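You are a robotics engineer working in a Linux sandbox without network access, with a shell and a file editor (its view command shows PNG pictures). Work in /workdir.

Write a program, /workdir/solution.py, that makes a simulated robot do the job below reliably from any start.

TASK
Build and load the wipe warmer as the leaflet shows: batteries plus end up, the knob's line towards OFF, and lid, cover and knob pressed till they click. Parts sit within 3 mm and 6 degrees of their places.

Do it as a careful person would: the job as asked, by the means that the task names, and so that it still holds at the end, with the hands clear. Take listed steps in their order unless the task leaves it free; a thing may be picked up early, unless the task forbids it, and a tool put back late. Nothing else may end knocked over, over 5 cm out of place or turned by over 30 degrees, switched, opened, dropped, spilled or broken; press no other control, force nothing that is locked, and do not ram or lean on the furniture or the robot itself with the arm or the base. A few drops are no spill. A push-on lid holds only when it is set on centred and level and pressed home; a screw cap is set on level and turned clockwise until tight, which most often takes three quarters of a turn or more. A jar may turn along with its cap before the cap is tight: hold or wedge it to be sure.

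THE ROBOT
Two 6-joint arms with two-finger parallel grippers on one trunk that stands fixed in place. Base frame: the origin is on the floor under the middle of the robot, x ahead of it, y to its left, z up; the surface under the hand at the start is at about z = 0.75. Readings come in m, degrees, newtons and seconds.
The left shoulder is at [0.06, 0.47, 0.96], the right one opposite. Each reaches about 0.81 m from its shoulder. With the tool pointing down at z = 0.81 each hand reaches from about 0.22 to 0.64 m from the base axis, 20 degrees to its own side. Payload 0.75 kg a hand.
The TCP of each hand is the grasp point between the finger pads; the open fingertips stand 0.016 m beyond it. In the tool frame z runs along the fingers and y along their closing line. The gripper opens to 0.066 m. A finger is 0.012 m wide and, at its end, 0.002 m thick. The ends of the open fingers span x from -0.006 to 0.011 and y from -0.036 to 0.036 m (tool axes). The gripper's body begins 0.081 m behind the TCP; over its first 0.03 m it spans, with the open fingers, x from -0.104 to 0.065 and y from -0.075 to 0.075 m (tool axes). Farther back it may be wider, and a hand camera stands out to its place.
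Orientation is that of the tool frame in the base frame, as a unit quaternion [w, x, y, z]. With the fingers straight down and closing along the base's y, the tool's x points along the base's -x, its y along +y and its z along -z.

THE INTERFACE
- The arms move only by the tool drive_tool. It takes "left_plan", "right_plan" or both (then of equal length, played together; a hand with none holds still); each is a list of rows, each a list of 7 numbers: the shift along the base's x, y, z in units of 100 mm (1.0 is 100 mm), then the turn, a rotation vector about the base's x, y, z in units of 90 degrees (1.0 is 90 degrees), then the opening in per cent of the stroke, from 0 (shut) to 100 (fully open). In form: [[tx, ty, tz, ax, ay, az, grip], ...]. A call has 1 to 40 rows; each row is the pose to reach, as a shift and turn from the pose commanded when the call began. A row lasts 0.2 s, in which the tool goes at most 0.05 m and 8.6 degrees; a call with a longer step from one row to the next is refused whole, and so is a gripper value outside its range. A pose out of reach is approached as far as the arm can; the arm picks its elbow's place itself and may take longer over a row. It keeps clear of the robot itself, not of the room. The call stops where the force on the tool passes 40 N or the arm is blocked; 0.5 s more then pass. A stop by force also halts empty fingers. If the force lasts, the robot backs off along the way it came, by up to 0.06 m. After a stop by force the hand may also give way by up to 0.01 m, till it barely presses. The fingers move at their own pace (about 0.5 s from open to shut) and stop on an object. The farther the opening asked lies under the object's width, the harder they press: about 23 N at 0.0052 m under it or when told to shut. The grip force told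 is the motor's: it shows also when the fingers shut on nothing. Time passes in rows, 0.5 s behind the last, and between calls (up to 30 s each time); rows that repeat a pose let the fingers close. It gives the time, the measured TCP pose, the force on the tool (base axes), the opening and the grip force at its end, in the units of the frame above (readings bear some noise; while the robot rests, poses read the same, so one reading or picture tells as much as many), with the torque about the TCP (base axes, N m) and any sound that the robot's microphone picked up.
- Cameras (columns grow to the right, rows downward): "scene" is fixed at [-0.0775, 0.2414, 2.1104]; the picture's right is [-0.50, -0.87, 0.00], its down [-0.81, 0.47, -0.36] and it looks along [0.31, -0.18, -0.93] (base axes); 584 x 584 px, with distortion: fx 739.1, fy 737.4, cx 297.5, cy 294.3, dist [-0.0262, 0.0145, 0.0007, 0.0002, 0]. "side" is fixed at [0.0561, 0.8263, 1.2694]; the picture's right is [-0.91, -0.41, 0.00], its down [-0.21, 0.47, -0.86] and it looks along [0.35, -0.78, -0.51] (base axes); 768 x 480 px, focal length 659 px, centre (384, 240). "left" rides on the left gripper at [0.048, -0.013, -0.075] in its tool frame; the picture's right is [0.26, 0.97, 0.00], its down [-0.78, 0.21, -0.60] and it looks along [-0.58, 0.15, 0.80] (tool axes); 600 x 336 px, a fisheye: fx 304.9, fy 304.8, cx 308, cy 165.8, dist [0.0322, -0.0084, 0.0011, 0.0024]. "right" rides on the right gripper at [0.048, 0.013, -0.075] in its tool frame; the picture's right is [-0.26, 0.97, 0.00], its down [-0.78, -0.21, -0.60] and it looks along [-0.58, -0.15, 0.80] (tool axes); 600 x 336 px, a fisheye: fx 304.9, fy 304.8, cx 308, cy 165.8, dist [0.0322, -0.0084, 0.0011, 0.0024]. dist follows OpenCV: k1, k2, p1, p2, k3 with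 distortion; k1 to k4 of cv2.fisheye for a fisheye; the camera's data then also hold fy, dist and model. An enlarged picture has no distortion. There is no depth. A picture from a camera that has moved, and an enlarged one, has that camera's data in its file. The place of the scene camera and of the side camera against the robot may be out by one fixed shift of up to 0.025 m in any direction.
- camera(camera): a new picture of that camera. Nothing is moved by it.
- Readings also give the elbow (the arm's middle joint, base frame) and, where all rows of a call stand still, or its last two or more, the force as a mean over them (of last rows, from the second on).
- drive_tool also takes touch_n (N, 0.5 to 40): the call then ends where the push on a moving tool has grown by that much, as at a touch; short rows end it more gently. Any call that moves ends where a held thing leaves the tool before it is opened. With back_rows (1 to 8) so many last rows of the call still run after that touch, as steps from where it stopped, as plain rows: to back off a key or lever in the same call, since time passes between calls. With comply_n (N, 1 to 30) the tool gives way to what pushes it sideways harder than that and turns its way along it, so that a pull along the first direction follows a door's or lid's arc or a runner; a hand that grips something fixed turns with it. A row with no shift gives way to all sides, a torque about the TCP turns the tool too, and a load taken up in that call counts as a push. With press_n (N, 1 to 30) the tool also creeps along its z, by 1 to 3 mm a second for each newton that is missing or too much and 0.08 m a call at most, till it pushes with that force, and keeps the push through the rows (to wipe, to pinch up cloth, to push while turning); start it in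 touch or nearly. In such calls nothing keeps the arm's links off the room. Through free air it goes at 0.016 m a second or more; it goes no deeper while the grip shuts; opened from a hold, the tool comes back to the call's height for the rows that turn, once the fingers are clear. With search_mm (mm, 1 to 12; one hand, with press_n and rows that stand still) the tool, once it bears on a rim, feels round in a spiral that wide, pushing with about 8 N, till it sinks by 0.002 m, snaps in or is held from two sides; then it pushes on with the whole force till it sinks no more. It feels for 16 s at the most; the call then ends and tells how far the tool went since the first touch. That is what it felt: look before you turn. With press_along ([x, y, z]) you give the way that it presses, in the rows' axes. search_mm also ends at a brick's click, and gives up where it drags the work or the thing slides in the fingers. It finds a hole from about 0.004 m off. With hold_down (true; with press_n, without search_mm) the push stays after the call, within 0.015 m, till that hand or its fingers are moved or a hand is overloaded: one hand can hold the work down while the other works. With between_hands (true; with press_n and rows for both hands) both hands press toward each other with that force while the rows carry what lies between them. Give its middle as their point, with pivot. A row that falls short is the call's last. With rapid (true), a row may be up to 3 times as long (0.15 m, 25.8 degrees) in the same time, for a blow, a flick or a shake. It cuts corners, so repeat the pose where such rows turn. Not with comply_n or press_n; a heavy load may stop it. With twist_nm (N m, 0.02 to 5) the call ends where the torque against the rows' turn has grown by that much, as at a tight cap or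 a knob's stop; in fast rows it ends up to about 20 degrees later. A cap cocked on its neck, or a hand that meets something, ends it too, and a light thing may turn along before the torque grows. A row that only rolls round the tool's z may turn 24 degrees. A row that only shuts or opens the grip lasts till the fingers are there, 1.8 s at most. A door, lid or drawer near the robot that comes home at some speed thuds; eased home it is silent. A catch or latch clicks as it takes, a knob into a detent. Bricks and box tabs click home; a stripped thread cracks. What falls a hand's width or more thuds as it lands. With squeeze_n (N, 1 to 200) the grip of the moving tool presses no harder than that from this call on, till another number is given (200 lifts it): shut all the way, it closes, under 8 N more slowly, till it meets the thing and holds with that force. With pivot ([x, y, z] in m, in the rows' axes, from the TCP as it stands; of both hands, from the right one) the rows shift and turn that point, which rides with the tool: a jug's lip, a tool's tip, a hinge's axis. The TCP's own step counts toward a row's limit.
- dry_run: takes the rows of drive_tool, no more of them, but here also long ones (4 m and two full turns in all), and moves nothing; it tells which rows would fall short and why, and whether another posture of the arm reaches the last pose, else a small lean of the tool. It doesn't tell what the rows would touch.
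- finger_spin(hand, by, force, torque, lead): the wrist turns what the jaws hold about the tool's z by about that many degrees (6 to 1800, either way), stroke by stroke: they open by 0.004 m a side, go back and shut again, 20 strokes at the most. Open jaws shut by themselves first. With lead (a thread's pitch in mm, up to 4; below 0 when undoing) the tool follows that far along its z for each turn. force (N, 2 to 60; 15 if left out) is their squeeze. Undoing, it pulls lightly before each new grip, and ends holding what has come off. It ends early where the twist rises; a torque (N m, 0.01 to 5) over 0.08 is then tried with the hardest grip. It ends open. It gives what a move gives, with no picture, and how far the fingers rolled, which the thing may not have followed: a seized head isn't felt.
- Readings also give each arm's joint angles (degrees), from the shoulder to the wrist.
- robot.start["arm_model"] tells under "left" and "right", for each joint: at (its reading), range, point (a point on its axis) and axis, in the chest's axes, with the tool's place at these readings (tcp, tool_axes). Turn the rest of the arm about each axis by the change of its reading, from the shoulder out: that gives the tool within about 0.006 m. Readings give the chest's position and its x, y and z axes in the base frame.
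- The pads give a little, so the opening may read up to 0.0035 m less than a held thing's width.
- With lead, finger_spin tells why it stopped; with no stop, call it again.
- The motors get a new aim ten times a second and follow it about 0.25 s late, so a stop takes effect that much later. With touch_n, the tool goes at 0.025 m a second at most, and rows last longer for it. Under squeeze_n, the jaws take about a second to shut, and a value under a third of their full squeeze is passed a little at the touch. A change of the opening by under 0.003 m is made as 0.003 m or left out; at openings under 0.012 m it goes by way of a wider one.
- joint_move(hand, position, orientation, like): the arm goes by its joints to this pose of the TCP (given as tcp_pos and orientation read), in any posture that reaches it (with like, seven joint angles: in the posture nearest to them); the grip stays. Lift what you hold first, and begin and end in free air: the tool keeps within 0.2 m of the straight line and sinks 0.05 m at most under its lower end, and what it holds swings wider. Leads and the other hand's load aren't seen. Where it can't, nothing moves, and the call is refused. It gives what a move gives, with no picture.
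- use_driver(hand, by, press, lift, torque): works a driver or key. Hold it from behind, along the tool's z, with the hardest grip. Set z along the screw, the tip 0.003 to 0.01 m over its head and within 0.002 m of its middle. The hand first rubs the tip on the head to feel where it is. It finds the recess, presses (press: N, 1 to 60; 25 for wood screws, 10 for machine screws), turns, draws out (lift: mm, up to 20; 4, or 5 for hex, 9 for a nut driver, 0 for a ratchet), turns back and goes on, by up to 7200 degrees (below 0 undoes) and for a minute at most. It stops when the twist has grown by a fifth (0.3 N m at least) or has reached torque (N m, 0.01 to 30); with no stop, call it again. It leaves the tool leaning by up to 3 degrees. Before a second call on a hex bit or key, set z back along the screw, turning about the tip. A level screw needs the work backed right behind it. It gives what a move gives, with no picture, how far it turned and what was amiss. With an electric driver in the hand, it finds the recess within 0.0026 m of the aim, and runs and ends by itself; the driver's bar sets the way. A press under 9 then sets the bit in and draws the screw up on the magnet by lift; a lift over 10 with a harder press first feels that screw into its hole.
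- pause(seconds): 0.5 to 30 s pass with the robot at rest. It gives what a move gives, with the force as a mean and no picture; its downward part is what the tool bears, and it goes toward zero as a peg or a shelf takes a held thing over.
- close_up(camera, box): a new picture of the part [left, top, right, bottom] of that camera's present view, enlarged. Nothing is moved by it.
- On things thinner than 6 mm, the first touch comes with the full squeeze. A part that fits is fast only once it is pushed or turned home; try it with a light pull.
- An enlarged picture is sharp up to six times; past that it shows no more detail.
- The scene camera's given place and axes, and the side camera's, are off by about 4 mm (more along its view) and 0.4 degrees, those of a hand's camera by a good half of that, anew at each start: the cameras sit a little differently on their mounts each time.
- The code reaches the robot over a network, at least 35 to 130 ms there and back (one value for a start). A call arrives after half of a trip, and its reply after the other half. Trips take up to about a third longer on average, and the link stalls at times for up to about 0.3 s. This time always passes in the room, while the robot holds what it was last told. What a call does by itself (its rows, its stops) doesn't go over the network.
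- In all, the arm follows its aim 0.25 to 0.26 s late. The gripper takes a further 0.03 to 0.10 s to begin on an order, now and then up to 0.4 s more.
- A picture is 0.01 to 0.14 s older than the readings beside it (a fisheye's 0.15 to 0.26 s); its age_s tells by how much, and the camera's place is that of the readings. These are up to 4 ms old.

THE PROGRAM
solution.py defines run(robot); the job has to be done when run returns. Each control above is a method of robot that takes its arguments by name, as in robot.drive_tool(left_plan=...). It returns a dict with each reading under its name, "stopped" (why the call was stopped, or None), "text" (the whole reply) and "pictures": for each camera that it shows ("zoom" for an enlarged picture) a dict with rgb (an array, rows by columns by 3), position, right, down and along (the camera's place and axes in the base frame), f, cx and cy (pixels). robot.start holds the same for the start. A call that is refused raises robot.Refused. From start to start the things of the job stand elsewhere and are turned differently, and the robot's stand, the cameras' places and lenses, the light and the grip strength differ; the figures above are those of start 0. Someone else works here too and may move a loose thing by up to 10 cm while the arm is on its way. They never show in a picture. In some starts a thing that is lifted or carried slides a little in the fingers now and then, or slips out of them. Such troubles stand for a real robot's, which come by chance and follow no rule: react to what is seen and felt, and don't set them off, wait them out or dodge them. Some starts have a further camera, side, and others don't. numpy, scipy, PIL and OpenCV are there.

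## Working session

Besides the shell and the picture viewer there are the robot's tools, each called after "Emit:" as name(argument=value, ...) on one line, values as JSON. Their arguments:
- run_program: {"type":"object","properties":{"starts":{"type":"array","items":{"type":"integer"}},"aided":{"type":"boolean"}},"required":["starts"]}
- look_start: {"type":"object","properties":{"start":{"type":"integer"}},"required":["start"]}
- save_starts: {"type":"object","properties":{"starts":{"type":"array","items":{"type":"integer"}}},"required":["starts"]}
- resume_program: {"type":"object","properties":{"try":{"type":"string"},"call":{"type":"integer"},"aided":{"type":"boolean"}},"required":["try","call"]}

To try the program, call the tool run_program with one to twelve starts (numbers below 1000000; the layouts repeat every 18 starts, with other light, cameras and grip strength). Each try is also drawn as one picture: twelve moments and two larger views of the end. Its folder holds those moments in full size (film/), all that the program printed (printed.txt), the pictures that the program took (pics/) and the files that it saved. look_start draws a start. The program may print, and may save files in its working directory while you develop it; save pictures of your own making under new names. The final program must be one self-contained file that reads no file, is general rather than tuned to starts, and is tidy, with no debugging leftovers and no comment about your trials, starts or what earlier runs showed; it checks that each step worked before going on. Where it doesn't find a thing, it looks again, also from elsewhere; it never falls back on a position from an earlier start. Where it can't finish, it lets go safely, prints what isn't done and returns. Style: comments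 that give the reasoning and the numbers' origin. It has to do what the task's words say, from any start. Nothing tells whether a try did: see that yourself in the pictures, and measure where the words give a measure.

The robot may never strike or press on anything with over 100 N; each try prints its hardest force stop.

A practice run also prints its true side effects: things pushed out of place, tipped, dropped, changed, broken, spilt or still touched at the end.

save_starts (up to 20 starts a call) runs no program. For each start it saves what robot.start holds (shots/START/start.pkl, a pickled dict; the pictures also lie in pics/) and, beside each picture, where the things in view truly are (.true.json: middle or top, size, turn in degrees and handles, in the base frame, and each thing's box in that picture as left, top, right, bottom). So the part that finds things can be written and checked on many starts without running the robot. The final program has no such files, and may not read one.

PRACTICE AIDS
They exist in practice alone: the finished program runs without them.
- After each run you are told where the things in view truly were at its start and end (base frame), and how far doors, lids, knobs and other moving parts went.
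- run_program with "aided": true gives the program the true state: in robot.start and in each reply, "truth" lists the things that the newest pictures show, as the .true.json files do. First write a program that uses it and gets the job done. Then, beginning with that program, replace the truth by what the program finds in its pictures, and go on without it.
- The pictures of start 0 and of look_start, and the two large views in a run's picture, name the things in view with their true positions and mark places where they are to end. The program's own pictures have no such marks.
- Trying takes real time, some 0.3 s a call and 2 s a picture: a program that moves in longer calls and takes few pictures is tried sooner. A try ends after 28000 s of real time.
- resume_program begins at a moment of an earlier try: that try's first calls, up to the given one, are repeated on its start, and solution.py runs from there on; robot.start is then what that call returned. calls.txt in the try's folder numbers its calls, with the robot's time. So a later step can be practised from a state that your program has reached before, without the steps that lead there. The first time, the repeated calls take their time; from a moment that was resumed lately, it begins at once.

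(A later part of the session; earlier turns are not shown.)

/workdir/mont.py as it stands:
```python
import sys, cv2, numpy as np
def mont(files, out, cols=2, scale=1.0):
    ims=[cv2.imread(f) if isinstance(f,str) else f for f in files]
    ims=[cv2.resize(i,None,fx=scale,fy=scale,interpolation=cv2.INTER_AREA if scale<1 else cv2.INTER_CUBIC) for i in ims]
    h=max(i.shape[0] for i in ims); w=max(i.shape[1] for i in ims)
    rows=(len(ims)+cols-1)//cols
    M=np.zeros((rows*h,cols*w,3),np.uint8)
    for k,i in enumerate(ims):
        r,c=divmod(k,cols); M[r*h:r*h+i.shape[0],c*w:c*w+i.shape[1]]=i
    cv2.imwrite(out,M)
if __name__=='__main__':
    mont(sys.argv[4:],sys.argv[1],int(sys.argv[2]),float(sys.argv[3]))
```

Emit:
run_program(starts=[0], aided=true)

```text
start 0: the program ran to its end; ended at 108 s after 87 calls; force stops 0; side effects: none; picture: runs/006_start0/film.png
truly, at the start (base frame, m): warmer housing middle [0.378, 0.006, 0.788], turned 6.0 degrees; heater plate middle [0.353, 0.368, 0.767], turned -93.0 degrees; twin tub middle [0.473, 0.359, 0.776], turned 89.0 degrees; wipe stack middle [0.345, 0.236, 0.769], turned -93.0 degrees; press plate middle [0.288, -0.33, 0.761], turned -98.0 degrees; wipe stack middle [0.485, 0.228, 0.769], turned -93.0 degrees; press plate middle [0.426, -0.35, 0.761], turned -98.0 degrees; battery middle [0.281, -0.139, 0.779], turned -98.0 degrees; battery middle [0.345, -0.148, 0.779], turned -98.0 degrees; warmer lid middle [0.448, -0.216, 0.77], turned -98.0 degrees; battery cover middle [0.301, -0.204, 0.764], turned -98.0 degrees; heat knob middle [0.292, -0.267, 0.763], turned -98.0 degrees; parts tray middle [0.42, 0.314, 0.757], turned -93.0 degrees; parts tray middle [0.37, -0.253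, 0.757], turned -98.0 degrees; wipe warmer leaflet middle [0.658, -0.01, 0.883], turned -94.0 degrees
truly, at the end (base frame, m): warmer housing middle [0.38, 0.092, 0.788], turned -33.0 degrees; heater plate middle [0.355, 0.38, 0.767], turned -96.0 degrees; twin tub middle [0.476, 0.367, 0.776], turned 86.0 degrees; wipe stack middle [0.343, 0.249, 0.769], turned -95.0 degrees; press plate middle [0.288, -0.33, 0.761], turned -98.0 degrees; wipe stack middle [0.481, 0.235, 0.769], turned -96.0 degrees; press plate middle [0.426, -0.35, 0.761], turned -98.0 degrees; battery middle [0.281, -0.139, 0.779], turned -98.0 degrees; battery middle [0.344, -0.152, 0.779], turned -103.0 degrees; warmer lid middle [0.363, -0.081, 0.775], turned -25.0 degrees; battery cover middle [0.301, -0.204, 0.764], turned -98.0 degrees; heat knob middle [0.293, -0.277, 0.763], turned -93.0 degrees; parts tray middle [0.37, -0.253, 0.757], turned -98.0 degrees; parts tray middle [0.42, 0.324, 0.757], turned -96.0 degrees; wipe warmer leaflet middle [0.658, -0.01, 0.883], turned -94.0 degrees; yellow bottle lid middle [0.793, 0.047, 0.907], turned to -0.0 degrees (shut 0.0, open 150.0)
truly, parts that move: yellow bottle lid turns from 0 (shut) to 150 (open) degrees: -0 at the start, -0 to -0 on the way, -0 at the end
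['t: 3.0'] [0.0428, 0.2395, 1.0245] [-0.2, -3.0, 1.7] 0.066 0.0
['t: 6.0'] [0.0417, -0.2393, 1.0217] [0.0, 3.6, 0.8] 0.066 0.1
['t: 10.2'] [0.333, 0.0307, 1.0008] [-0.4, -0.8, 2.1] 0.066 0.0
['t: 18.7'] [0.4473, -0.2157, 0.7877] [-0.1, 0.9, 2.5] 0.066 0.1
['t: 20.3'] [0.4459, -0.2174, 0.7854] [-0.3, 0.3, 1.4] 0.0112 23.5
['t: 26.8'] [0.3222, -0.0737, 0.9611] [-3.5, -2.5, 1.4] 0.0112 23.0
['t: 28.5'] [0.3342, -0.0752, 0.9574] [3.2, 3.2, -3.9] 0.0112 22.7
['t: 39.1'] [0.3442, -0.1326, 1.0092] [-0.8, -1.2, -1.4] 0.066 0.1
['t: 40.8'] [0.3445, -0.1336, 1.008] [-0.9, -0.7, -1.9] 0.0 17.7
['t: 45.6'] [0.3317, -0.2057, 0.9832] [3.6, 2.6, 0.5] 0.0 17.0
['t: 48.2'] [0.3304, -0.0846, 0.9587] [-1.1, -4.6, 1.5] 0.0 17.4
['t: 63.3'] [0.2908, -0.2669, 0.7767] [0.8, 0.6, 1.1] 0.0658 0.1
['t: 64.9'] [0.2905, -0.268, 0.7758] [-1.8, -1.0, 4.3] 0.0247 22.9
['t: 68.5'] [0.318, -0.2117, 0.8886] [2.9, 2.5, -1.5] 0.0247 22.9
['t: 71.1'] [0.3305, -0.0852, 0.9588] [-1.6, -4.4, 1.4] 0.0247 22.6
['t: 89.2'] [0.3734, 0.06, 0.8031] [1.9, -0.9, 1.3] 0.066 0.1
['t: 90.8'] [0.373, 0.06, 0.802] [0.4, -1.1, 4.7] 0.0091 22.8
['t: 92.6'] [0.3727, 0.0648, 0.8016] [2.3, -11.1, 3.9] 0.0104 23.1
[([0.375, 0.011, 0.788], 3.0, 0)]
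['t: 94.5'] [0.3752, 0.0795, 0.8014] [0.1, -10.0, 4.2] 0.012 22.8
[([0.37, 0.026, 0.788], -5.0, 0)]
['t: 96.2'] [0.3846, 0.0969, 0.8006] [-3.3, -8.8, 2.9] 0.0127 22.5
[([0.37, 0.045, 0.788], -14.0, 0)]
['t: 98.0'] [0.3992, 0.1182, 0.8004] [-3.0, -8.0, 2.3] 0.0127 22.9
[([0.374, 0.07, 0.788], -26.0, 0)]
['t: 99.2'] [0.4053, 0.1262, 0.8003] [0.6, -8.6, -1.5] 0.0112 22.8
[([0.376, 0.08, 0.788], -31.0, 0)]
['t: 100.4'] [0.4052, 0.1299, 0.801] [1.7, -9.1, -8.6] 0.0109 23.2
[([0.376, 0.084, 0.789], -31.0, 0)]
['t: 101.6'] [0.4043, 0.1349, 0.8017] [1.2, -6.3, -10.5] 0.0109 22.6
[([0.374, 0.089, 0.789], -31.0, 1)]
['t: 102.7'] [0.4037, 0.1399, 0.8041] [-0.4, -5.1, -14.2] 0.0107 23.3
[([0.373, 0.094, 0.791], -31.0, 2)]
['t: 103.9'] [0.4055, 0.1392, 0.804] [-0.3, -3.4, -9.0] 0.0107 23.3
['t: 105.5'] [0.4114, 0.1361, 0.8009] [-2.8, 0.5, 2.3] 0.0101 22.4
```

```bash
cd /workdir; python3 - <<'EOF'
import pickle, cv2, numpy as np
from mont import mont
L=pickle.load(open(f'runs/006_start0/log.pkl','rb'))
for i,l in enumerate(L[:8]): print(i,l['state']['t'],l['cam'],l['state']['right_joint angles'],[(t['centre'],t.get('yaw'),t.get('tilt')) for t in l['state']['truth'] if 'warmer lid' in t['name']])
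mont([L[i]['pic']['rgb'][...,::-1] for i in (0,2,3,5,12,14)],'tmp/a.png',3,0.8)
EOF
```

```text
0 6.0 scene [93.9, -23.8, 0.0, 120.9, 0.8, 82.9, 4.4] [([0.448, -0.216, 0.77], -98.0, 0)]
1 18.7 right [33.2, 35.7, 0.0, 91.5, 0.3, 52.6, 40.9] [([0.448, -0.216, 0.77], -98.0, 0)]
2 21.3 right [33.1, 32.2, 0.0, 90.8, 0.1, 59.5, 40.7] [([0.442, -0.222, 0.803], -98.0, 2)]
3 26.8 left [36.6, 22.0, 0.0, 125.3, 121.1, 71.0, -151.2] [([0.321, -0.059, 0.96], 0.0, 88)]
4 26.8 left [36.6, 22.0, 0.0, 125.3, 121.1, 71.0, -151.2] [([0.321, -0.059, 0.96], 0.0, 88)]
5 28.5 left [51.5, 17.3, 0.0, 135.7, 169.8, 62.2, -175.0] [([0.34, -0.063, 0.955], -30.0, 87)]
6 39.1 right [49.8, -8.9, 0.0, 130.5, 173.2, 1.7, -156.9] [([0.375, -0.095, 0.807], -35.0, 30)]
7 42.0 right [49.9, -12.9, 0.0, 124.5, 175.4, -9.2, -158.8] [([0.375, -0.095, 0.807], -35.0, 30)]
```

View /workdir/tmp/a.png

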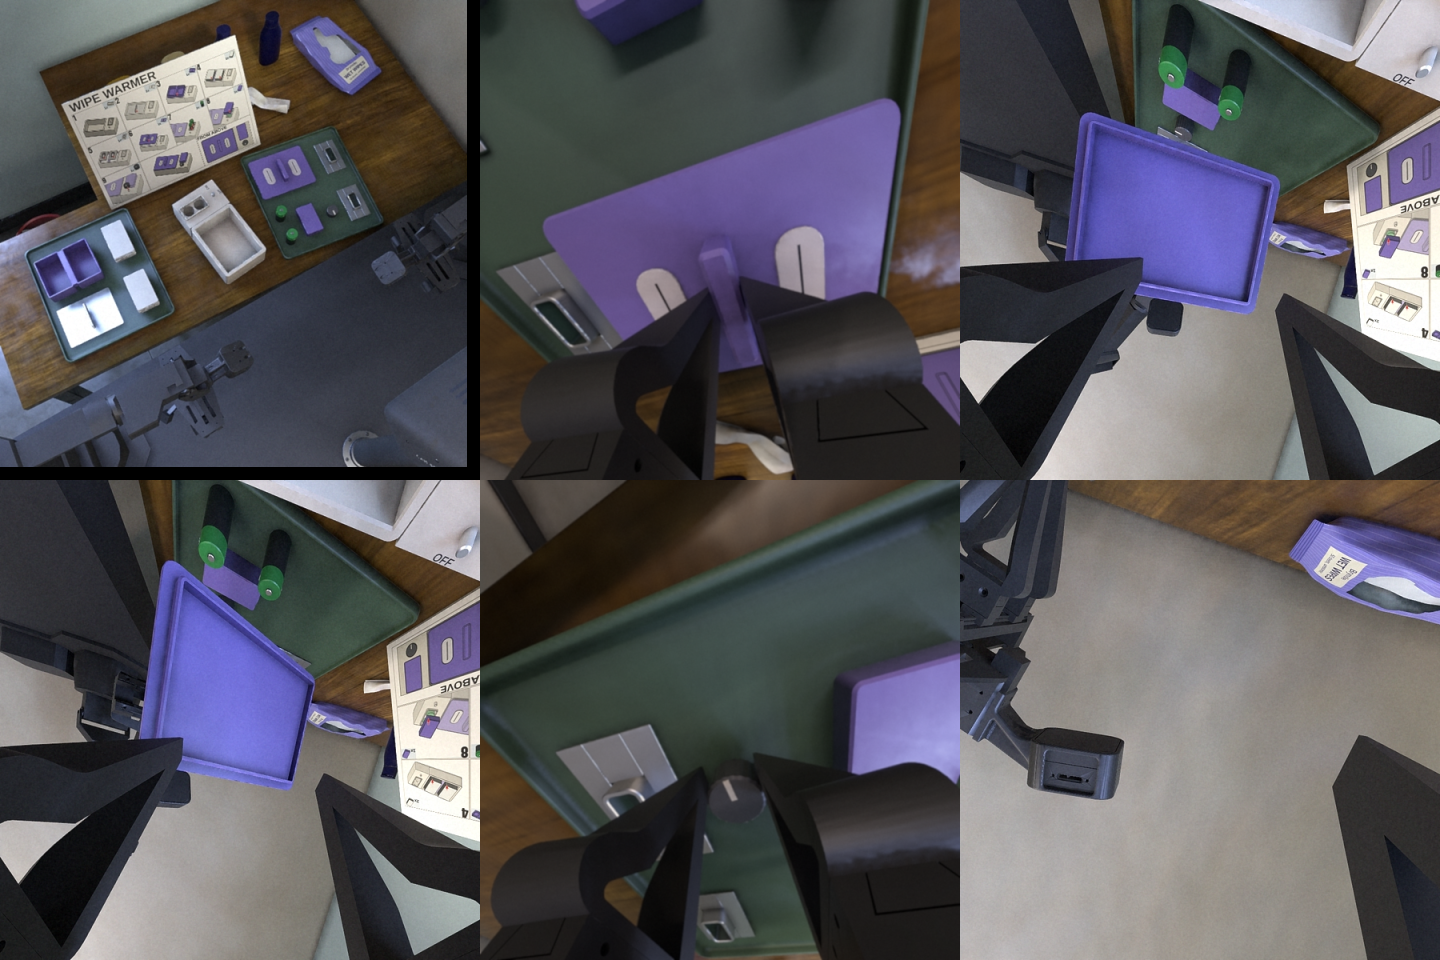

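View /workdir/runs/006_start0/film.png

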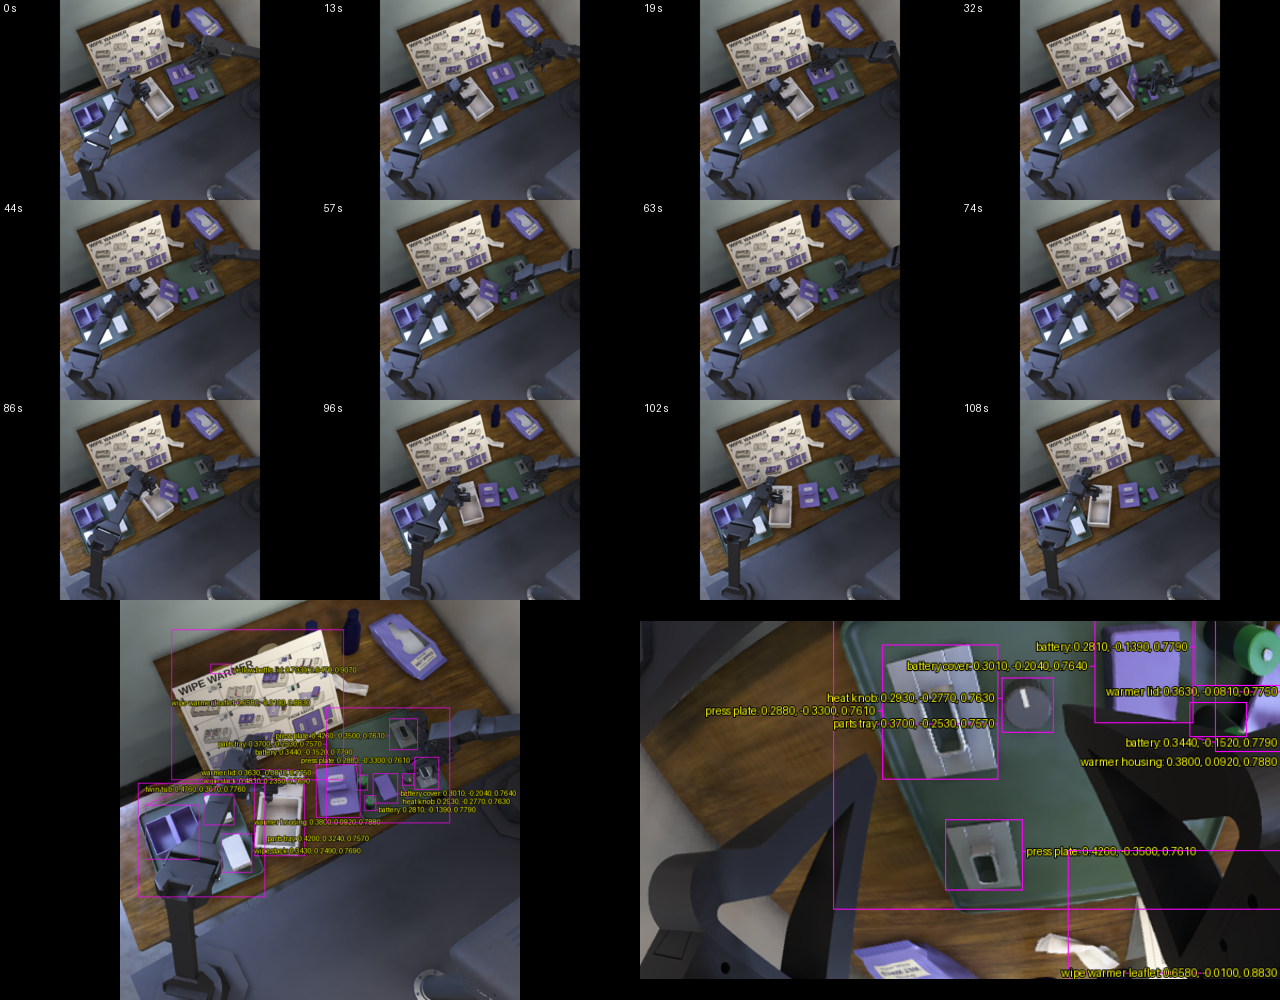

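```bash
cd /workdir
python3 - <<'EOF'
import pickle, numpy as np
TR=pickle.load(open('truth18.pkl','rb'))
S={'L':np.array([.06,.47,.96]),'R':np.array([.06,-.47,.96])}
def need(p,dirs,sh,D=0.59):
    best=np.full(len(p),99.)
    for th in range(60,-1,-2):
        t=np.radians(th)
        for a in dirs:
            w=p+0.2*np.stack([np.sin(t)*np.cos(a),np.sin(t)*np.sin(a),np.cos(t)+0*a],-1)
            best[np.linalg.norm(w-sh,axis=1)<D]=th
    return best
for s in range(18):
    h=[t for t in TR[s] if 'hous' in t['name']][0]
    obs=[t for t in TR[s] if 'tray' in t['name'] or 'leaf' in t['name']]
    tr=[t for t in TR[s] if 'tray' in t['name']]
    ra=np.radians(np.mean([t['yaw'] for t in tr])+90); fw=np.array([np.cos(ra),np.sin(ra)])
    edge=min(np.array(t['centre'][:2])@fw for t in tr)-0.15-0.01
    X,Y,A=[g.ravel() for g in np.meshgrid(np.arange(.25,.55,.01),np.arange(-.2,.25,.01),np.radians(h['yaw']+np.arange(-180,180,10)))]
    ok=np.ones(len(X),bool)
    for u,v in [(u,v) for u in np.linspace(-.113,.113,9) for v in (-.058,0,.058)]:
        px=X+u*np.cos(A)-v*np.sin(A); py=Y+u*np.sin(A)+v*np.cos(A)
        ok&=px*fw[0]+py*fw[1]>edge
        for t in obs:
            b=np.radians(t['yaw']); dx=px-t['centre'][0]; dy=py-t['centre'][1]
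            ok&=(np.abs(dx*np.cos(b)+dy*np.sin(b))>t['size'][0]/2+.008)|(np.abs(-dx*np.sin(b)+dy*np.cos(b))>t['size'][1]/2+.008)
    X,Y,A=X[ok],Y[ok],A[ok]
    P=lambda x,y,z:np.stack([X+x*np.cos(A)-y*np.sin(A),Y+x*np.sin(A)+y*np.cos(A),z+0*X],-1)
    d2=[A+np.pi/2,A-np.pi/2]; dn=[0*A+a for a in np.radians(np.arange(0,360,15))]
    l=np.max([need(P(*p),d2,S['L']) for p in [(-.038,0,.865),(-.074,0,.86),(-.002,0,.86)]],0)
    r=np.max([need(P(*p),d,S['R']) for p,d in [((-.038,0,.86),d2),((-.074,0,.85),d2),((-.002,0,.85),d2),((.075,.035,.88),dn),((.075,.02,.86),d2),((.075,-.038,.86),dn)]],0)
    dA=np.abs(np.degrees(A)-h['yaw'])
    out='%2d '%s
    for nm,c in (('L',l),('R',r),('both',np.maximum(l,r))):
        out+=' | '+nm
        for lim in (1,31,61,181):
            m=dA<lim
            out+=' %2d'%(c[m].min() if m.any() else -1)
    i=np.argmin(r+dA*.01); print(out,' bestR %.2f %.2f %d'%(X[i],Y[i],np.degrees(A[i])),h['centre'][:2],h['yaw'],len(obs))
EOF
```

```text
 0  | L  0  0  0  0 | R 10  4  4  0 | both 10  4  4  4  bestR 0.37 -0.02 156 [0.378, 0.006] 6.0 3
 1  | L  0  0  0  0 | R  4  0  0  0 | both 14  6  4  0  bestR 0.27 -0.03 88 [0.411, 0.016] 108.0 3
 2  | L  0  0  0  0 | R 99 50 34 24 | both 99 50 34 24  bestR 0.41 0.05 -52 [0.458, 0.069] 38.0 3
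 3  | L  0  0  0  0 | R 16 12  0  0 | both 16 12  2  2  bestR 0.34 0.01 164 [0.374, 0.049] 114.0 3
 4  | L  6  0  0  0 | R  0  0  0  0 | both 20 16 16  8  bestR 0.40 -0.13 8 [0.44, -0.064] 8.0 3
 5  | L 99  0  0  0 | R  0  0  0  0 | both 99 12 12 12  bestR 0.41 -0.06 -69 [0.482, -0.053] -69.0 2
 6  | L  0  0  0  0 | R 99  0  0  0 | both 99  0  0  0  bestR 0.36 -0.07 -111 [0.458, -0.042] -131.0 1
 7  | L  0  0  0  0 | R 99 48 16 10 | both 99 48 16 10  bestR 0.36 -0.01 191 [0.345, 0.128] 61.0 3
 8  | L  0  0  0  0 | R 99 38 32 26 | both 99 38 32 26  bestR 0.41 0.07 158 [0.41, 0.105] 88.0 3
 9  | L  0  0  0  0 | R 99 34 18 12 | both 99 34 18 12  bestR 0.37 0.03 -52 [0.385, 0.075] 48.0 3
10  | L  0  0  0  0 | R 42 28 28 28 | both 42 36 36 30  bestR 0.45 0.05 -202 [0.459, 0.107] -172.0 3
11  | L  0  0  0  0 | R  0  0  0  0 | both 10  0  0  0  bestR 0.36 -0.06 -122 [0.466, -0.035] -122.0 2
12  | L  0  0  0  0 | R  0  0  0  0 | both 16 14  8  2  bestR 0.44 -0.16 -25 [0.449, 0.006] -25.0 3
13  | L  0  0  0  0 | R  0  0  0  0 | both  0  0  0  0  bestR 0.41 -0.09 -94 [0.404, -0.032] -94.0 3
14  | L  0  0  0  0 | R 12  6  4  0 | both 16 16 16 16  bestR 0.43 -0.11 -188 [0.528, -0.046] -98.0 2
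15  | L  0  0  0  0 | R  0  0  0  0 | both  0  0  0  0  bestR 0.35 -0.08 -38 [0.374, 0.023] -38.0 3
16  | L  0  0  0  0 | R  6  0  0  0 | both  6  0  0  0  bestR 0.35 0.00 -52 [0.402, 0.018] -32.0 3
17  | L  0  0  0  0 | R  6  6  6  6 | both  6  6  6  6  bestR 0.34 -0.01 -78 [0.41, 0.1] -78.0 3
```

```bash
cd /workdir; mkdir -p src; cat > src/a_base.py <<'EOF'
import cv2
import numpy as np
from scipy.spatial.transform import Rotation

# ----------------------------------------------------------------------------
# Poses. Lengths are in mm, angles in degrees, poses are 4 x 4 matrices.
# ----------------------------------------------------------------------------

RAD = np.pi / 180
UP = np.array([0.0, 0.0, 1.0])


def shift(x=0.0, y=0.0, z=0.0):
    pose = np.eye(4)
    pose[:3, 3] = x, y, z
    return pose


def turn(x=0.0, y=0.0, z=0.0):
    """The turn by this rotation vector."""
    pose = np.eye(4)
    pose[:3, :3] = cv2.Rodrigues(np.array([x, y, z], float) * RAD)[0]
    return pose


def flat(x, y, z, yaw):
    """The pose of a thing that stands level."""
    return shift(x, y, z) @ turn(z=yaw)


def inv(pose):
    out = np.eye(4)
    out[:3, :3] = pose[:3, :3].T
    out[:3, 3] = -out[:3, :3] @ pose[:3, 3]
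    return out


def apply(pose, points):
    return np.asarray(points, float) @ pose[:3, :3].T + pose[:3, 3]


def moved(pose, step):
    """The pose after a shift (step[:3]) and a turn about its own origin (step[3:])."""
    out = turn(*step[3:]) @ pose
    out[:3, 3] = pose[:3, 3] + step[:3]
    return out


def between(start, end):
    """The step for which moved(start, step) is end."""
    spin = Rotation.from_matrix(end[:3, :3] @ start[:3, :3].T).as_rotvec(degrees=True)
    return np.concatenate([end[:3, 3] - start[:3, 3], spin])


def yaw_of(pose):
    return np.arctan2(pose[1, 0], pose[0, 0]) / RAD


def tilt_of(pose):
    return np.arccos(np.clip(pose[2, 2], -1, 1)) / RAD


def wrap(angle, period=360.0):
    return (angle + period / 2) % period - period / 2


def norm(vectors):
    return np.linalg.norm(vectors, axis=-1)


def unit(vectors):
    return vectors / np.maximum(norm(vectors), 1e-9)[..., None]
EOF
cat > src/b_shape.py <<'EOF'


# ----------------------------------------------------------------------------
# Shapes: the edges that a camera can see, and the blocks that hide them.
# ----------------------------------------------------------------------------

def outline(sx, sy, radius, step):
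    """Points and outward normals round a rectangle with rounded corners."""
    points, normals = [], []
    corners = np.array([[1, 1], [-1, 1], [-1, -1], [1, -1]]) * [sx / 2 - radius, sy / 2 - radius]
    for k in range(4):
        out = np.array([np.cos(k * np.pi / 2), np.sin(k * np.pi / 2)])
        side = corners[k] - corners[k - 1]
        count = int(round(norm(side) / step))
        for i in range(count):
            points.append(corners[k - 1] + side * (i + 0.5) / count + radius * out)
            normals.append(out)
        count = int(round(radius * np.pi / 2 / step))
        for i in range(count):
            angle = (k + (i + 0.5) / count) * np.pi / 2
            normals.append(np.array([np.cos(angle), np.sin(angle)]))
            points.append(corners[k] + radius * normals[-1])
    return np.array(points), np.array(normals)


class Shape:
    """A rigid thing, with its origin under the middle of its foot."""

    def __init__(self, size, step=2.5):
        self.size = np.array(size, float)
        self.step = step
        # An edge sample: point, tangent, normal of its side face, bevel,
        # +1 / -1 / 0 for a top edge / foot edge / mark, and weight.
        self.edges = np.zeros((0, 12))
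        self.posts = []
        self.blocks = np.zeros((0, 2, 3))

    def ring(self, sx, sy, radius, z, at=(0, 0), bevel=0.0, up=1, inner=False, weight=1.0, keep=None):
        """A level edge round a rounded rectangle (or a circle)."""
        points, normals = outline(sx, sy, radius, self.step)
        rows = np.zeros((len(points), 12))
        rows[:, :2] = points + at
        rows[:, 2] = z
        rows[:, 3], rows[:, 4] = -normals[:, 1], normals[:, 0]
        rows[:, 6:8] = -normals if inner else normals
        rows[:, 9:] = bevel, up, weight
        if keep is not None:
            rows = rows[keep(rows[:, 0], rows[:, 1])]
        self.edges = np.vstack([self.edges, rows])

    def line(self, start, end, weight=1.0):
        start, end = np.array(start, float), np.array(end, float)
        count = max(1, int(round(norm(end - start) / self.step)))
        rows = np.zeros((count, 12))
        rows[:, :3] = start + np.outer((np.arange(count) + 0.5) / count, end - start)
        rows[:, 3:6] = unit(end - start)
        rows[:, 11] = weight
        self.edges = np.vstack([self.edges, rows])

    def corners(self, sx, sy, radius, z0, z1, at=(0, 0), weight=1.0):
        """Upright rounded corners; where they show as outline depends on the camera's place."""
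        centres = {(at[0] + i * (sx / 2 - radius), at[1] + j * (sy / 2 - radius))
                   for i in (-1, 1) for j in (-1, 1)}
        self.posts += [(x, y, radius, z0, z1, weight) for x, y in sorted(centres)]

    def block(self, sx, sy, radius, z0, z1, at=(0, 0)):
        """Solid matter; rounded corners are filled with a few crossed boxes."""
        for angle in (20, 45, 70) if radius > 2 else (45,):
            hx = sx / 2 - radius * (1 - np.cos(angle * RAD))
            hy = sy / 2 - radius * (1 - np.sin(angle * RAD))
            box = [[at[0] - hx, at[1] - hy, z0], [at[0] + hx, at[1] + hy, z1]]
            self.blocks = np.concatenate([self.blocks, [box]])

    def walls(self, sx, sy, radius, thick, z0, z1, at=(0, 0)):
        """Four walls round a hollow."""
        cut = 2 * min(radius, thick) * 0.7
        for side in (-1, 1):
            self.block(thick, sy - cut, 0, z0, z1, (at[0] + side * (sx - thick) / 2, at[1]))
            self.block(sx - cut, thick, 0, z0, z1, (at[0], at[1] + side * (sy - thick) / 2))

    def hides(self, points, eye, grow):
        """Which points the blocks, grown by so many mm, hide from the eye (all in own axes)."""
        ray = eye - points
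        ray[np.abs(ray) < 1e-6] = 1e-6
        low = (self.blocks[None, :, 0] - grow - points[:, None]) / ray[:, None]
        high = (self.blocks[None, :, 1] + grow - points[:, None]) / ray[:, None]
        enter, leave = np.minimum(low, high).max(2), np.maximum(low, high).min(2)
        return ((enter < leave) & (leave > 0) & (enter < 1)).any(1)

    def seen_from(self, eye):
        """Points, tangents and weights of the edges that show from there (in own axes)."""
        point, tangent, side = self.edges[:, :3], self.edges[:, 3:6], self.edges[:, 6:9]
        bevel, up, weight = self.edges[:, 9:].T
        top = np.outer(up, UP)
        sight = eye - point
        side_shows, top_shows = (side * sight).sum(1) > 0, (top * sight).sum(1) > 0
        bevel_shows = ((side + top) * sight).sum(1) > 0
        # A bevel has two edges. As an outline the outer one counts; between
        # two faces that both show, its middle stands for both, with less weight.
        crease = side_shows & top_shows
        share = np.where(crease, 0.5, np.where(top_shows, bevel_shows, ~bevel_shows))
        exact = point - bevel[:, None] * (share[:, None] * top + (1 - share[:, None]) * side)
        parts = [(point, exact, tangent, np.where(crease & (bevel > 0.4), 0.4, 1.0) * weight)]
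        for x, y, radius, z0, z1, post_weight in self.posts:
            towards = eye[:2] - (x, y)
            half = np.arccos(min(1.0, radius / max(norm(towards), 1e-6)))
            heights = np.arange(z0 + self.step / 2, z1, self.step)
            for angle in np.arctan2(towards[1], towards[0]) + np.array([-half, half]):
                post = np.outer(heights, UP) + (x + radius * np.cos(angle), y + radius * np.sin(angle), 0)
                parts.append((post, post, np.tile(UP, (len(post), 1)), np.full(len(post), post_weight)))
        point, exact, tangent, weight = (np.concatenate(column) for column in zip(*parts))
        shows = ~self.hides(point, eye, -0.15)
        return exact[shows], tangent[shows], weight[shows]
EOF
cat > src/d_vision.py <<'EOF'


# ----------------------------------------------------------------------------
# Pictures, and fitting a shape's edges to them.
# ----------------------------------------------------------------------------

def camera_pose(picture):
    pose = np.eye(4)
    axes = np.array([picture["right"], picture["down"], picture["along"]], float).T
    pose[:3, :3] = Rotation.from_matrix(axes).as_matrix()
    pose[:3, 3] = np.asarray(picture["position"], float) * 1000
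    return pose


class View:
    """An enlarged picture (so without distortion) and where its camera stands."""

    def __init__(self, picture):
        self.rgb = np.ascontiguousarray(picture["rgb"])
        self.f = float(picture["f"])
        self.centre = np.array([picture["cx"], picture["cy"]], float) - 0.5
        self.pose = camera_pose(picture)
        self.size = np.array(self.rgb.shape[1::-1])
        self.free = np.full(self.rgb.shape[:2], 255, np.uint8)    # 0 where the fingers are
        self.smooth = cv2.GaussianBlur(self.rgb.astype(np.float32), (0, 0), 0.9)
        # On a logarithmic scale an edge is as strong in the shade as in the light.
        level = 100 * np.log(self.smooth + 25)
        self.gx = cv2.Scharr(level, cv2.CV_32F, 1, 0, scale=1 / 32)
        self.gy = cv2.Scharr(level, cv2.CV_32F, 0, 1, scale=1 / 32)
        self.grain = float(np.median(norm(self.gx[::4, ::4])))

    def project(self, points):
        """Pixels and depths of points given in the base frame."""
        local = apply(inv(self.pose), points)
        depth = np.maximum(local[..., 2], 1e-3)
        return self.centre + self.f * local[..., :2] / depth[..., None], depth

    def shows(self, pixels, margin=3):
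        inside = ((pixels > margin) & (pixels < self.size - 1 - margin)).all(-1)
        spot = np.where(inside[..., None], pixels, 0).round().astype(int)
        return inside & (self.free[spot[..., 1], spot[..., 0]] > 0)

    def hidden(self, points, others, grow=1.2):
        """Which points lie behind the other things, given as (shape, pose)."""
        gone = np.zeros(len(points), bool)
        for shape, pose in others:
            back = inv(pose)
            gone |= shape.hides(apply(back, points), apply(back, self.pose[:3, 3]), grow)
        return gone


def sample(image, pixels):
    """Bilinear values of an image at an array of pixels."""
    grid = pixels.reshape(len(pixels), -1, 2).astype(np.float32)
    values = cv2.remap(image, grid, None, cv2.INTER_LINEAR, borderMode=cv2.BORDER_CONSTANT)
    return values.reshape(pixels.shape[:-1] + image.shape[2:])


class Edges:
    """The edge samples of a shape that a view should show at some pose."""

    def __init__(self, view, shape, pose, others=()):
        own, tangent, weight = shape.seen_from(apply(inv(pose), view.pose[:3, 3]))
        points = apply(pose, own)
        pixel, depth = view.project(points)
        along = view.project(apply(pose, own + tangent))[0] - pixel
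        keep = (depth > 15) & view.shows(pixel)
        keep[keep] = ~view.hidden(points[keep], others)
        # Samples closer than some 4 pixels see the same grain, so they share their weight.
        weight = weight * np.minimum(1, norm(along) * shape.step / 4)
        self.own, self.pixel, self.weight = own[keep], pixel[keep], weight[keep]
        self.along = unit(along[keep])
        self.across = self.along[:, ::-1] * (-1, 1)

    def strength(self, view, reach):
        """How strong a parallel edge is at each whole pixel within reach, across each sample."""
        across = np.arange(-reach, reach + 1)[None, :, None, None] * self.across[:, None, None]
        along = np.array([-2.0, 0.0, 2.0])[None, None, :, None] * self.along[:, None, None]
        spots = self.pixel[:, None, None] + across + along
        gx, gy = sample(view.gx, spots).mean(2), sample(view.gy, spots).mean(2)
        nx, ny = self.across[:, 0, None, None], self.across[:, 1, None, None]
        strength = norm(gx * nx + gy * ny) - 1.5 * norm(gy * nx - gx * ny)
        return strength * view.shows(spots[:, :, 1], 1)

    def candidates(self, view, reach, count=4):
        """Offsets (pixels) and merits (0 to 1) of the strongest edges near each sample."""
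        strength = self.strength(view, reach + 1)
        before, here, after = strength[:, :-2], strength[:, 1:-1], strength[:, 2:]
        floor = 0.4 + 0.8 * view.grain
        peak = np.where((here > before) & (here >= after) & (here > floor), here - floor, 0)
        fine = 0.5 * (before - after) / np.minimum(before - 2 * here + after, -1e-6)
        best = np.argsort(-peak, axis=1)[:, :count]
        peak = np.take_along_axis(peak, best, 1)
        offset = best - reach + np.clip(np.take_along_axis(fine, best, 1), -0.5, 0.5)
        merit = peak / (peak + floor) * np.sqrt(peak / np.maximum(peak[:, :1], 1e-6))
        return offset, merit


class Fit:
    """A pose, the share of its edges that were found, and its information matrix."""

    def __init__(self, pose, score=0.0, support=0.0, information=None):
        self.pose, self.score, self.support = pose, score, support
        self.information = np.zeros((6, 6)) if information is None else information


def fit_edges(view, shape, guess, sigma, others=(), reaches=(10, 5, 3), start=None):
    """Pull a shape's edges onto the picture's.

    sigma tells how far the pose may lie from the guess (three shifts, three
    turns, base axes). Each sample is drawn to the nearby edges by a bell
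    curve that narrows from round to round, so stray edges lose their pull.
    """
    prior = np.diag(1 / np.asarray(sigma, float) ** 2)
    pose = guess if start is None else start
    axes = view.pose[:3, :3]
    for reach in reaches:
        edges = Edges(view, shape, pose, others)
        if len(edges.own) < 8:
            return Fit(pose)
        offset, merit = edges.candidates(view, reach)
        for width in np.geomspace(0.6 * reach, max(0.9, 0.25 * reach), 5):
            points = apply(pose, edges.own)
            pixel, depth = view.project(points)
            miss = offset - ((pixel - edges.pixel) * edges.across).sum(1)[:, None]
            pull = merit * np.exp(-0.5 * (miss / width) ** 2)
            total = pull.sum(1)
            miss = (pull * miss).sum(1) / np.maximum(total, 1e-9)
            weight = edges.weight * total / (total + 0.25) / (1.5 * width) ** 2
            lean = ((pixel - view.centre) * edges.across).sum(1)
            slope = np.column_stack([edges.across * view.f, -lean]) / depth[:, None] @ axes.T
            jacobian = np.hstack([slope, np.cross(points - pose[:3, 3], slope) * RAD])
            information = jacobian.T @ (weight[:, None] * jacobian)
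            wanted = jacobian.T @ (weight * miss) + prior @ between(pose, guess)
            pose = moved(pose, np.linalg.solve(information + prior, wanted))
    support = float((edges.weight * np.minimum(1, total / 0.4)).sum())
    return Fit(pose, support / edges.weight.sum(), support, information)
EOF
cat > geo.py <<'EOF'
# parametric models for measuring the parts
exec(open('/workdir/src/a_base.py').read());exec(open('/workdir/src/b_shape.py').read());exec(open('/workdir/src/d_vision.py').read())
import pickle
from types import SimpleNamespace as NS
def housing(p):
    s=Shape((226,116,76)); c=(-38,0); h=p.h
    s.ring(150,116,8,h,c,bevel=p.b1,keep=lambda x,y:x<35)
    s.line((p.seam,-48,h),(p.seam,48,h),0.0)
    s.ring(p.cx,p.cy,0,h,c,bevel=p.b2,inner=True)
    s.ring(p.cx,p.cy,0,p.floor,c,up=0,weight=0.1)
    s.ring(76,116,0,p.h2,(75,0),keep=lambda x,y:x>38)
    s.ring(226,116,8,0,up=-1,bevel=0.5,weight=0.4)
    s.corners(150,116,8,5,63,c,weight=.6)
    s.ring(p.rx,p.ry,3,p.rh,(p.rcx,p.rcy),bevel=.7,weight=.7)
    s.ring(p.ix,p.iy,0,p.rh,(p.rcx,p.rcy),bevel=.7,inner=True,weight=.7)
    s.ring(p.rx,p.ry,3,p.h2,(p.rcx,p.rcy),up=-1,weight=.5)
    s.step=2.
    for y in (p.w1,p.w2): s.ring(p.wd,p.wd,p.wd/2,p.wz,(p.wx,y),inner=True)
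    s.step=1.3
    s.ring(p.sd,p.sd,p.sd/2,p.sh,(p.sx,p.sy),bevel=.8)
    s.step=2.5
    s.corners(p.sd,p.sd,p.sd/2,65,75,(p.sx,p.sy))
    s.walls(150,116,8,7.4,0,h-.2,c); s.block(226,116,8,0,p.floor-.1); s.block(76,116,0,0,min(p.h2,p.wz)-.1,(75,0)); s.walls(p.rx-.2,p.ry-.2,3,(p.rx-p.ix)/2-.2,60,p.rh-.1,(p.rcx,p.rcy)); s.block(7.4,7.4,3.7,60,p.sh-.1,(p.sx,p.sy))
    return s
def heater(p):
    s=Shape((131,97,26))
    s.ring(131,97,5,p.t,bevel=.6); s.ring(131,97,5,0,up=-1,bevel=.6,weight=.5); s.block(131,97,5,0,p.t-.1)
    s.ring(p.fx,p.fy,0,p.h,bevel=1); s.ring(p.fx,p.fy,0,p.t,up=-1,weight=.3);s.corners(p.fx,p.fy,1,4,25); s.block(p.fx-.1,p.fy-.1,0,0,p.h-.1)
    return s
def tub(p):
    s=Shape((131,97,44))
    for k in (-1,1):
        c=(k*(131-p.wx)/2,0)
        s.ring(p.wx,97,3,p.h,c,bevel=.5,keep=lambda x,y:abs(x)>6); s.ring(p.wx-2*p.t,97-2*p.t,1,p.h,c,bevel=.5,inner=True)
        s.ring(p.wx,97,3,0,c,bevel=.5,up=-1,weight=.5); s.corners(p.wx,97,3,1,43,c)
        s.ring(p.wx-2*p.t,97-2*p.t,1,p.fl,c,up=0,weight=.1)
        s.walls(p.wx,97,3,p.t-.1,0,p.h-.1,c); s.block(p.wx,97,3,0,1,c)
    s.block(12,94,0,30,p.h-.1)
    return s
def stack(p):
    s=Shape((53,89,30))
    s.ring(53,89,5,p.h,bevel=.6); s.ring(53,89,5,0,up=-1,bevel=.6,weight=.5); s.corners(53,89,5,1,29); s.block(53,89,5,0,p.h-.1)
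    return s
def press(p):
    s=Shape((53,89,15),2)
    s.ring(53,89,0,p.t,bevel=.3); s.block(53,89,0,0,p.t-.1); s.ring(53,89,0,0,up=-1,weight=.3)
    s.ring(p.cx,p.cy,5,p.h,bevel=.7); s.ring(p.cx-2*p.w,p.cy-2*p.w,2.5,p.h,bevel=.7,inner=True); s.walls(p.cx-.1,p.cy-.1,5,p.w-.1,0,p.h-.1)
    s.ring(p.cx,p.cy,5,p.t,up=-1,weight=.3)
    return s
def lid(p):
    s=Shape((146,112,32))
    s.ring(146,112,8,10,bevel=.7); s.ring(146,112,8,p.u,bevel=.7,up=-1); s.block(146,112,8,p.u,10)
    for k in (-1,1): s.ring(p.ox,p.oy,p.ox/2-1,p.oz,(k*p.oc,0),up=0)
    s.ring(p.hx,p.hy,2,p.h,bevel=2,weight=.5); s.block(p.hx-.1,p.hy-.1,2,10,p.h-.1); s.ring(p.hx,p.hy,2,10,up=-1,weight=.3)
    return s
def cover(p):
    s=Shape((43,74,20),2)
    s.ring(p.sx,74,3,p.h,bevel=p.b); s.ring(p.sx,74,3,0,up=-1,bevel=.3,weight=.5); s.corners(p.sx,74,3,1,19); s.block(p.sx-.1,74,3,0,p.h-.1)
    return s
def tray(p):
    s=Shape((270,300,14),5)
    s.ring(270,300,p.r,14,bevel=p.b); s.ring(270,300,p.r,0,up=-1,bevel=1,weight=.3); s.walls(270,300,p.r,3,0,14); s.block(270,300,p.r,0,4)
    return s
M={'warmer housing':(housing,dict(h=64,h2=64,b1=1,b2=1.5,seam=37,cx=134,cy=100,floor=5,rx=36.5,ry=67.5,ix=30.5,iy=61.5,rh=70,rcx=75,rcy=20,w1=5,w2=35,wd=27.6,wz=64,wx=75,sd=8,sh=76,sx=75,sy=-38)),
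 'heater plate':(heater,dict(t=3,fx=6,fy=60,h=26)),'twin tub':(tub,dict(wx=60.5,h=44,t=2,fl=2)),'wipe stack':(stack,dict(h=30)),
 'press plate':(press,dict(t=2,cx=22,cy=44,h=15,w=2.5)),'warmer lid':(lid,dict(u=6,ox=22,oy=48,oz=10.5,oc=35.5,hx=12,hy=60,h=32)),
 'battery cover':(cover,dict(sx=43,h=20,b=1)),'parts tray':(tray,dict(r=15,b=1.5))}
FING={'left':[[(0,350),(245,322),(245,365),(125,600),(0,600)],[(400,365),(600,470),(600,600),(422,600),(382,400)]],
      'right':[[(0,470),(230,360),(250,400),(215,600),(0,600)],[(392,315),(600,325),(600,600),(525,600),(392,360)]]}
def mkview(l):
    v=View(l['pic'])
    if l['cam'] in FING:
        for poly in FING[l['cam']]:
            q=(np.array(poly)-(315.7,408))/269*v.f+v.centre
            cv2.fillPoly(v.free,[q.astype(np.int32)],0)
    return v
def tpose(t): return flat(t['centre'][0]*1e3,t['centre'][1]*1e3,t['foot_top_z'][0]*1e3,t['yaw'])
def draw(v,items,scale=1):
    im=cv2.resize(v.rgb[...,::-1],None,fx=scale,fy=scale,interpolation=cv2.INTER_CUBIC).copy()
    for s,p in items:
        for q in Edges(v,s,p).pixel: cv2.circle(im,tuple((((q+.5)*scale-.5)*16).astype(int)),12,(0,0,255),-1,cv2.LINE_AA,4)
    return im
def multi(v,s,g,hand,n=25,seed=0):
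    rng=np.random.default_rng(seed); best=None
    for k in range(n):
        if hand: C=moved(v.pose,rng.normal(size=6)*[4,4,4,2.5,2.5,2.5]*(k>0)); st=C@inv(v.pose)@g
        else: st=moved(g,np.r_[rng.uniform(-28,28,2),0,0,0,0]*(k>0))
        if best is not None and k>n*.6: st=moved(best.pose,rng.normal(size=6)*[3,3,3,1,1,1])
        f=fit_edges(v,s,g,[20,20,10,4,4,4] if hand else [30,30,15,.5,.5,1],reaches=(24,12,6,3),start=st)
        if best is None or f.support*f.score>best.support*best.score: best=f
    return best
EOF
cat > tmp/fit1.py <<'EOF'
import sys; sys.path.insert(0,'.')
from geo import *
from mont import mont
import time
R={}
for run in sys.argv[1:]:
    L=pickle.load(open(f'runs/{run}/log.pkl','rb')); T=[t for t in L[0]['truth'] if t['name'] in M]
    out=[]
    for i,l in enumerate(L):
        if l['tag'] not in M: continue
        v=mkview(l); hand=l['cam'] in FING
        if hand and v.f>300: 
            if out and out[-1]['i']==i-1:
                s=M[l['tag']][0](NS(**M[l['tag']][1])); f=fit_edges(v,s,out[-1]['pose'],[1,1,1,.3,.3,.3],reaches=(6,3))
                out.append(dict(i=i,name=l['tag'],pose=f.pose,score=f.score,support=f.support,cam=l['cam'],t=out[-1]['t'],same=True))
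            continue
        c=[t for t in T if t['name']==l['tag']]
        t=min(c,key=lambda t: norm(tpose(t)[:2,3]-v.pose[:2,3]) if hand else norm(v.project(tpose(t)[:3,3])[0]-v.size/2))
        s=M[t['name']][0](NS(**M[t['name']][1]))
        f=multi(v,s,tpose(t),hand,n=14 if hand else 40)
        out.append(dict(i=i,name=l['tag'],pose=f.pose,score=f.score,support=f.support,cam=l['cam'],t=t,same=False))
    pickle.dump(out,open(f'runs/{run}/fits.pkl','wb'))
    print(run,' '.join('%d%s%s:%.2f'%(o['i'],o['cam'][0],o['name'].split()[-1][:2],o['score']) for o in out if not o['same']))
EOF
export OMP_NUM_THREADS=1; time (python3 tmp/fit1.py 004_start0 005_start2 & python3 tmp/fit1.py 005_start5 005_start10; wait)
```

```text
004_start0 1sho:0.85 2spl:0.88 3stu:0.74 4sst:1.00 5spl:0.90 6sst:1.00 7spl:0.89 10sli:0.86 11sco:0.95 13str:0.97 14str:0.97 15sho:0.58 16spl:0.68 17stu:0.63 18sst:0.77 19spl:0.80 20sst:0.35 21spl:0.88 24sli:0.78 25sco:0.80 27lho:0.81 29lho:0.75 31lho:0.77 33lho:0.79 35lho:0.77 37lho:0.84 39lpl:0.94 41lpl:0.95 43ltu:0.80 45ltu:0.83 47lst:1.00 49lst:0.97 51lst:1.00 53lst:0.97 55rho:0.78 57rho:0.79 59rho:0.76 61rho:0.74 63rho:0.76 65rho:0.76 67rpl:0.89 69rpl:0.89 71rpl:0.89 73rpl:0.91 83rli:0.98 85rli:0.95 87rco:0.97 89rco:0.99Traceback (most recent call last):
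  File "/workdir/tmp/fit1.py", line 18, in <module>
    t=min(c,key=lambda t: norm(tpose(t)[:2,3]-v.pose[:2,3]) if hand else norm(v.project(tpose(t)[:3,3])[0]-v.size/2))
ValueError: min() iterable argument is empty
Traceback (most recent call last):
  File "/workdir/tmp/fit1.py", line 18, in <module>
    t=min(c,key=lambda t: norm(tpose(t)[:2,3]-v.pose[:2,3]) if hand else norm(v.project(tpose(t)[:3,3])[0]-v.size/2))
ValueError: min() iterable argument is empty

real	0m36.243s
user	0m38.771s
sys	0m0.735s
```

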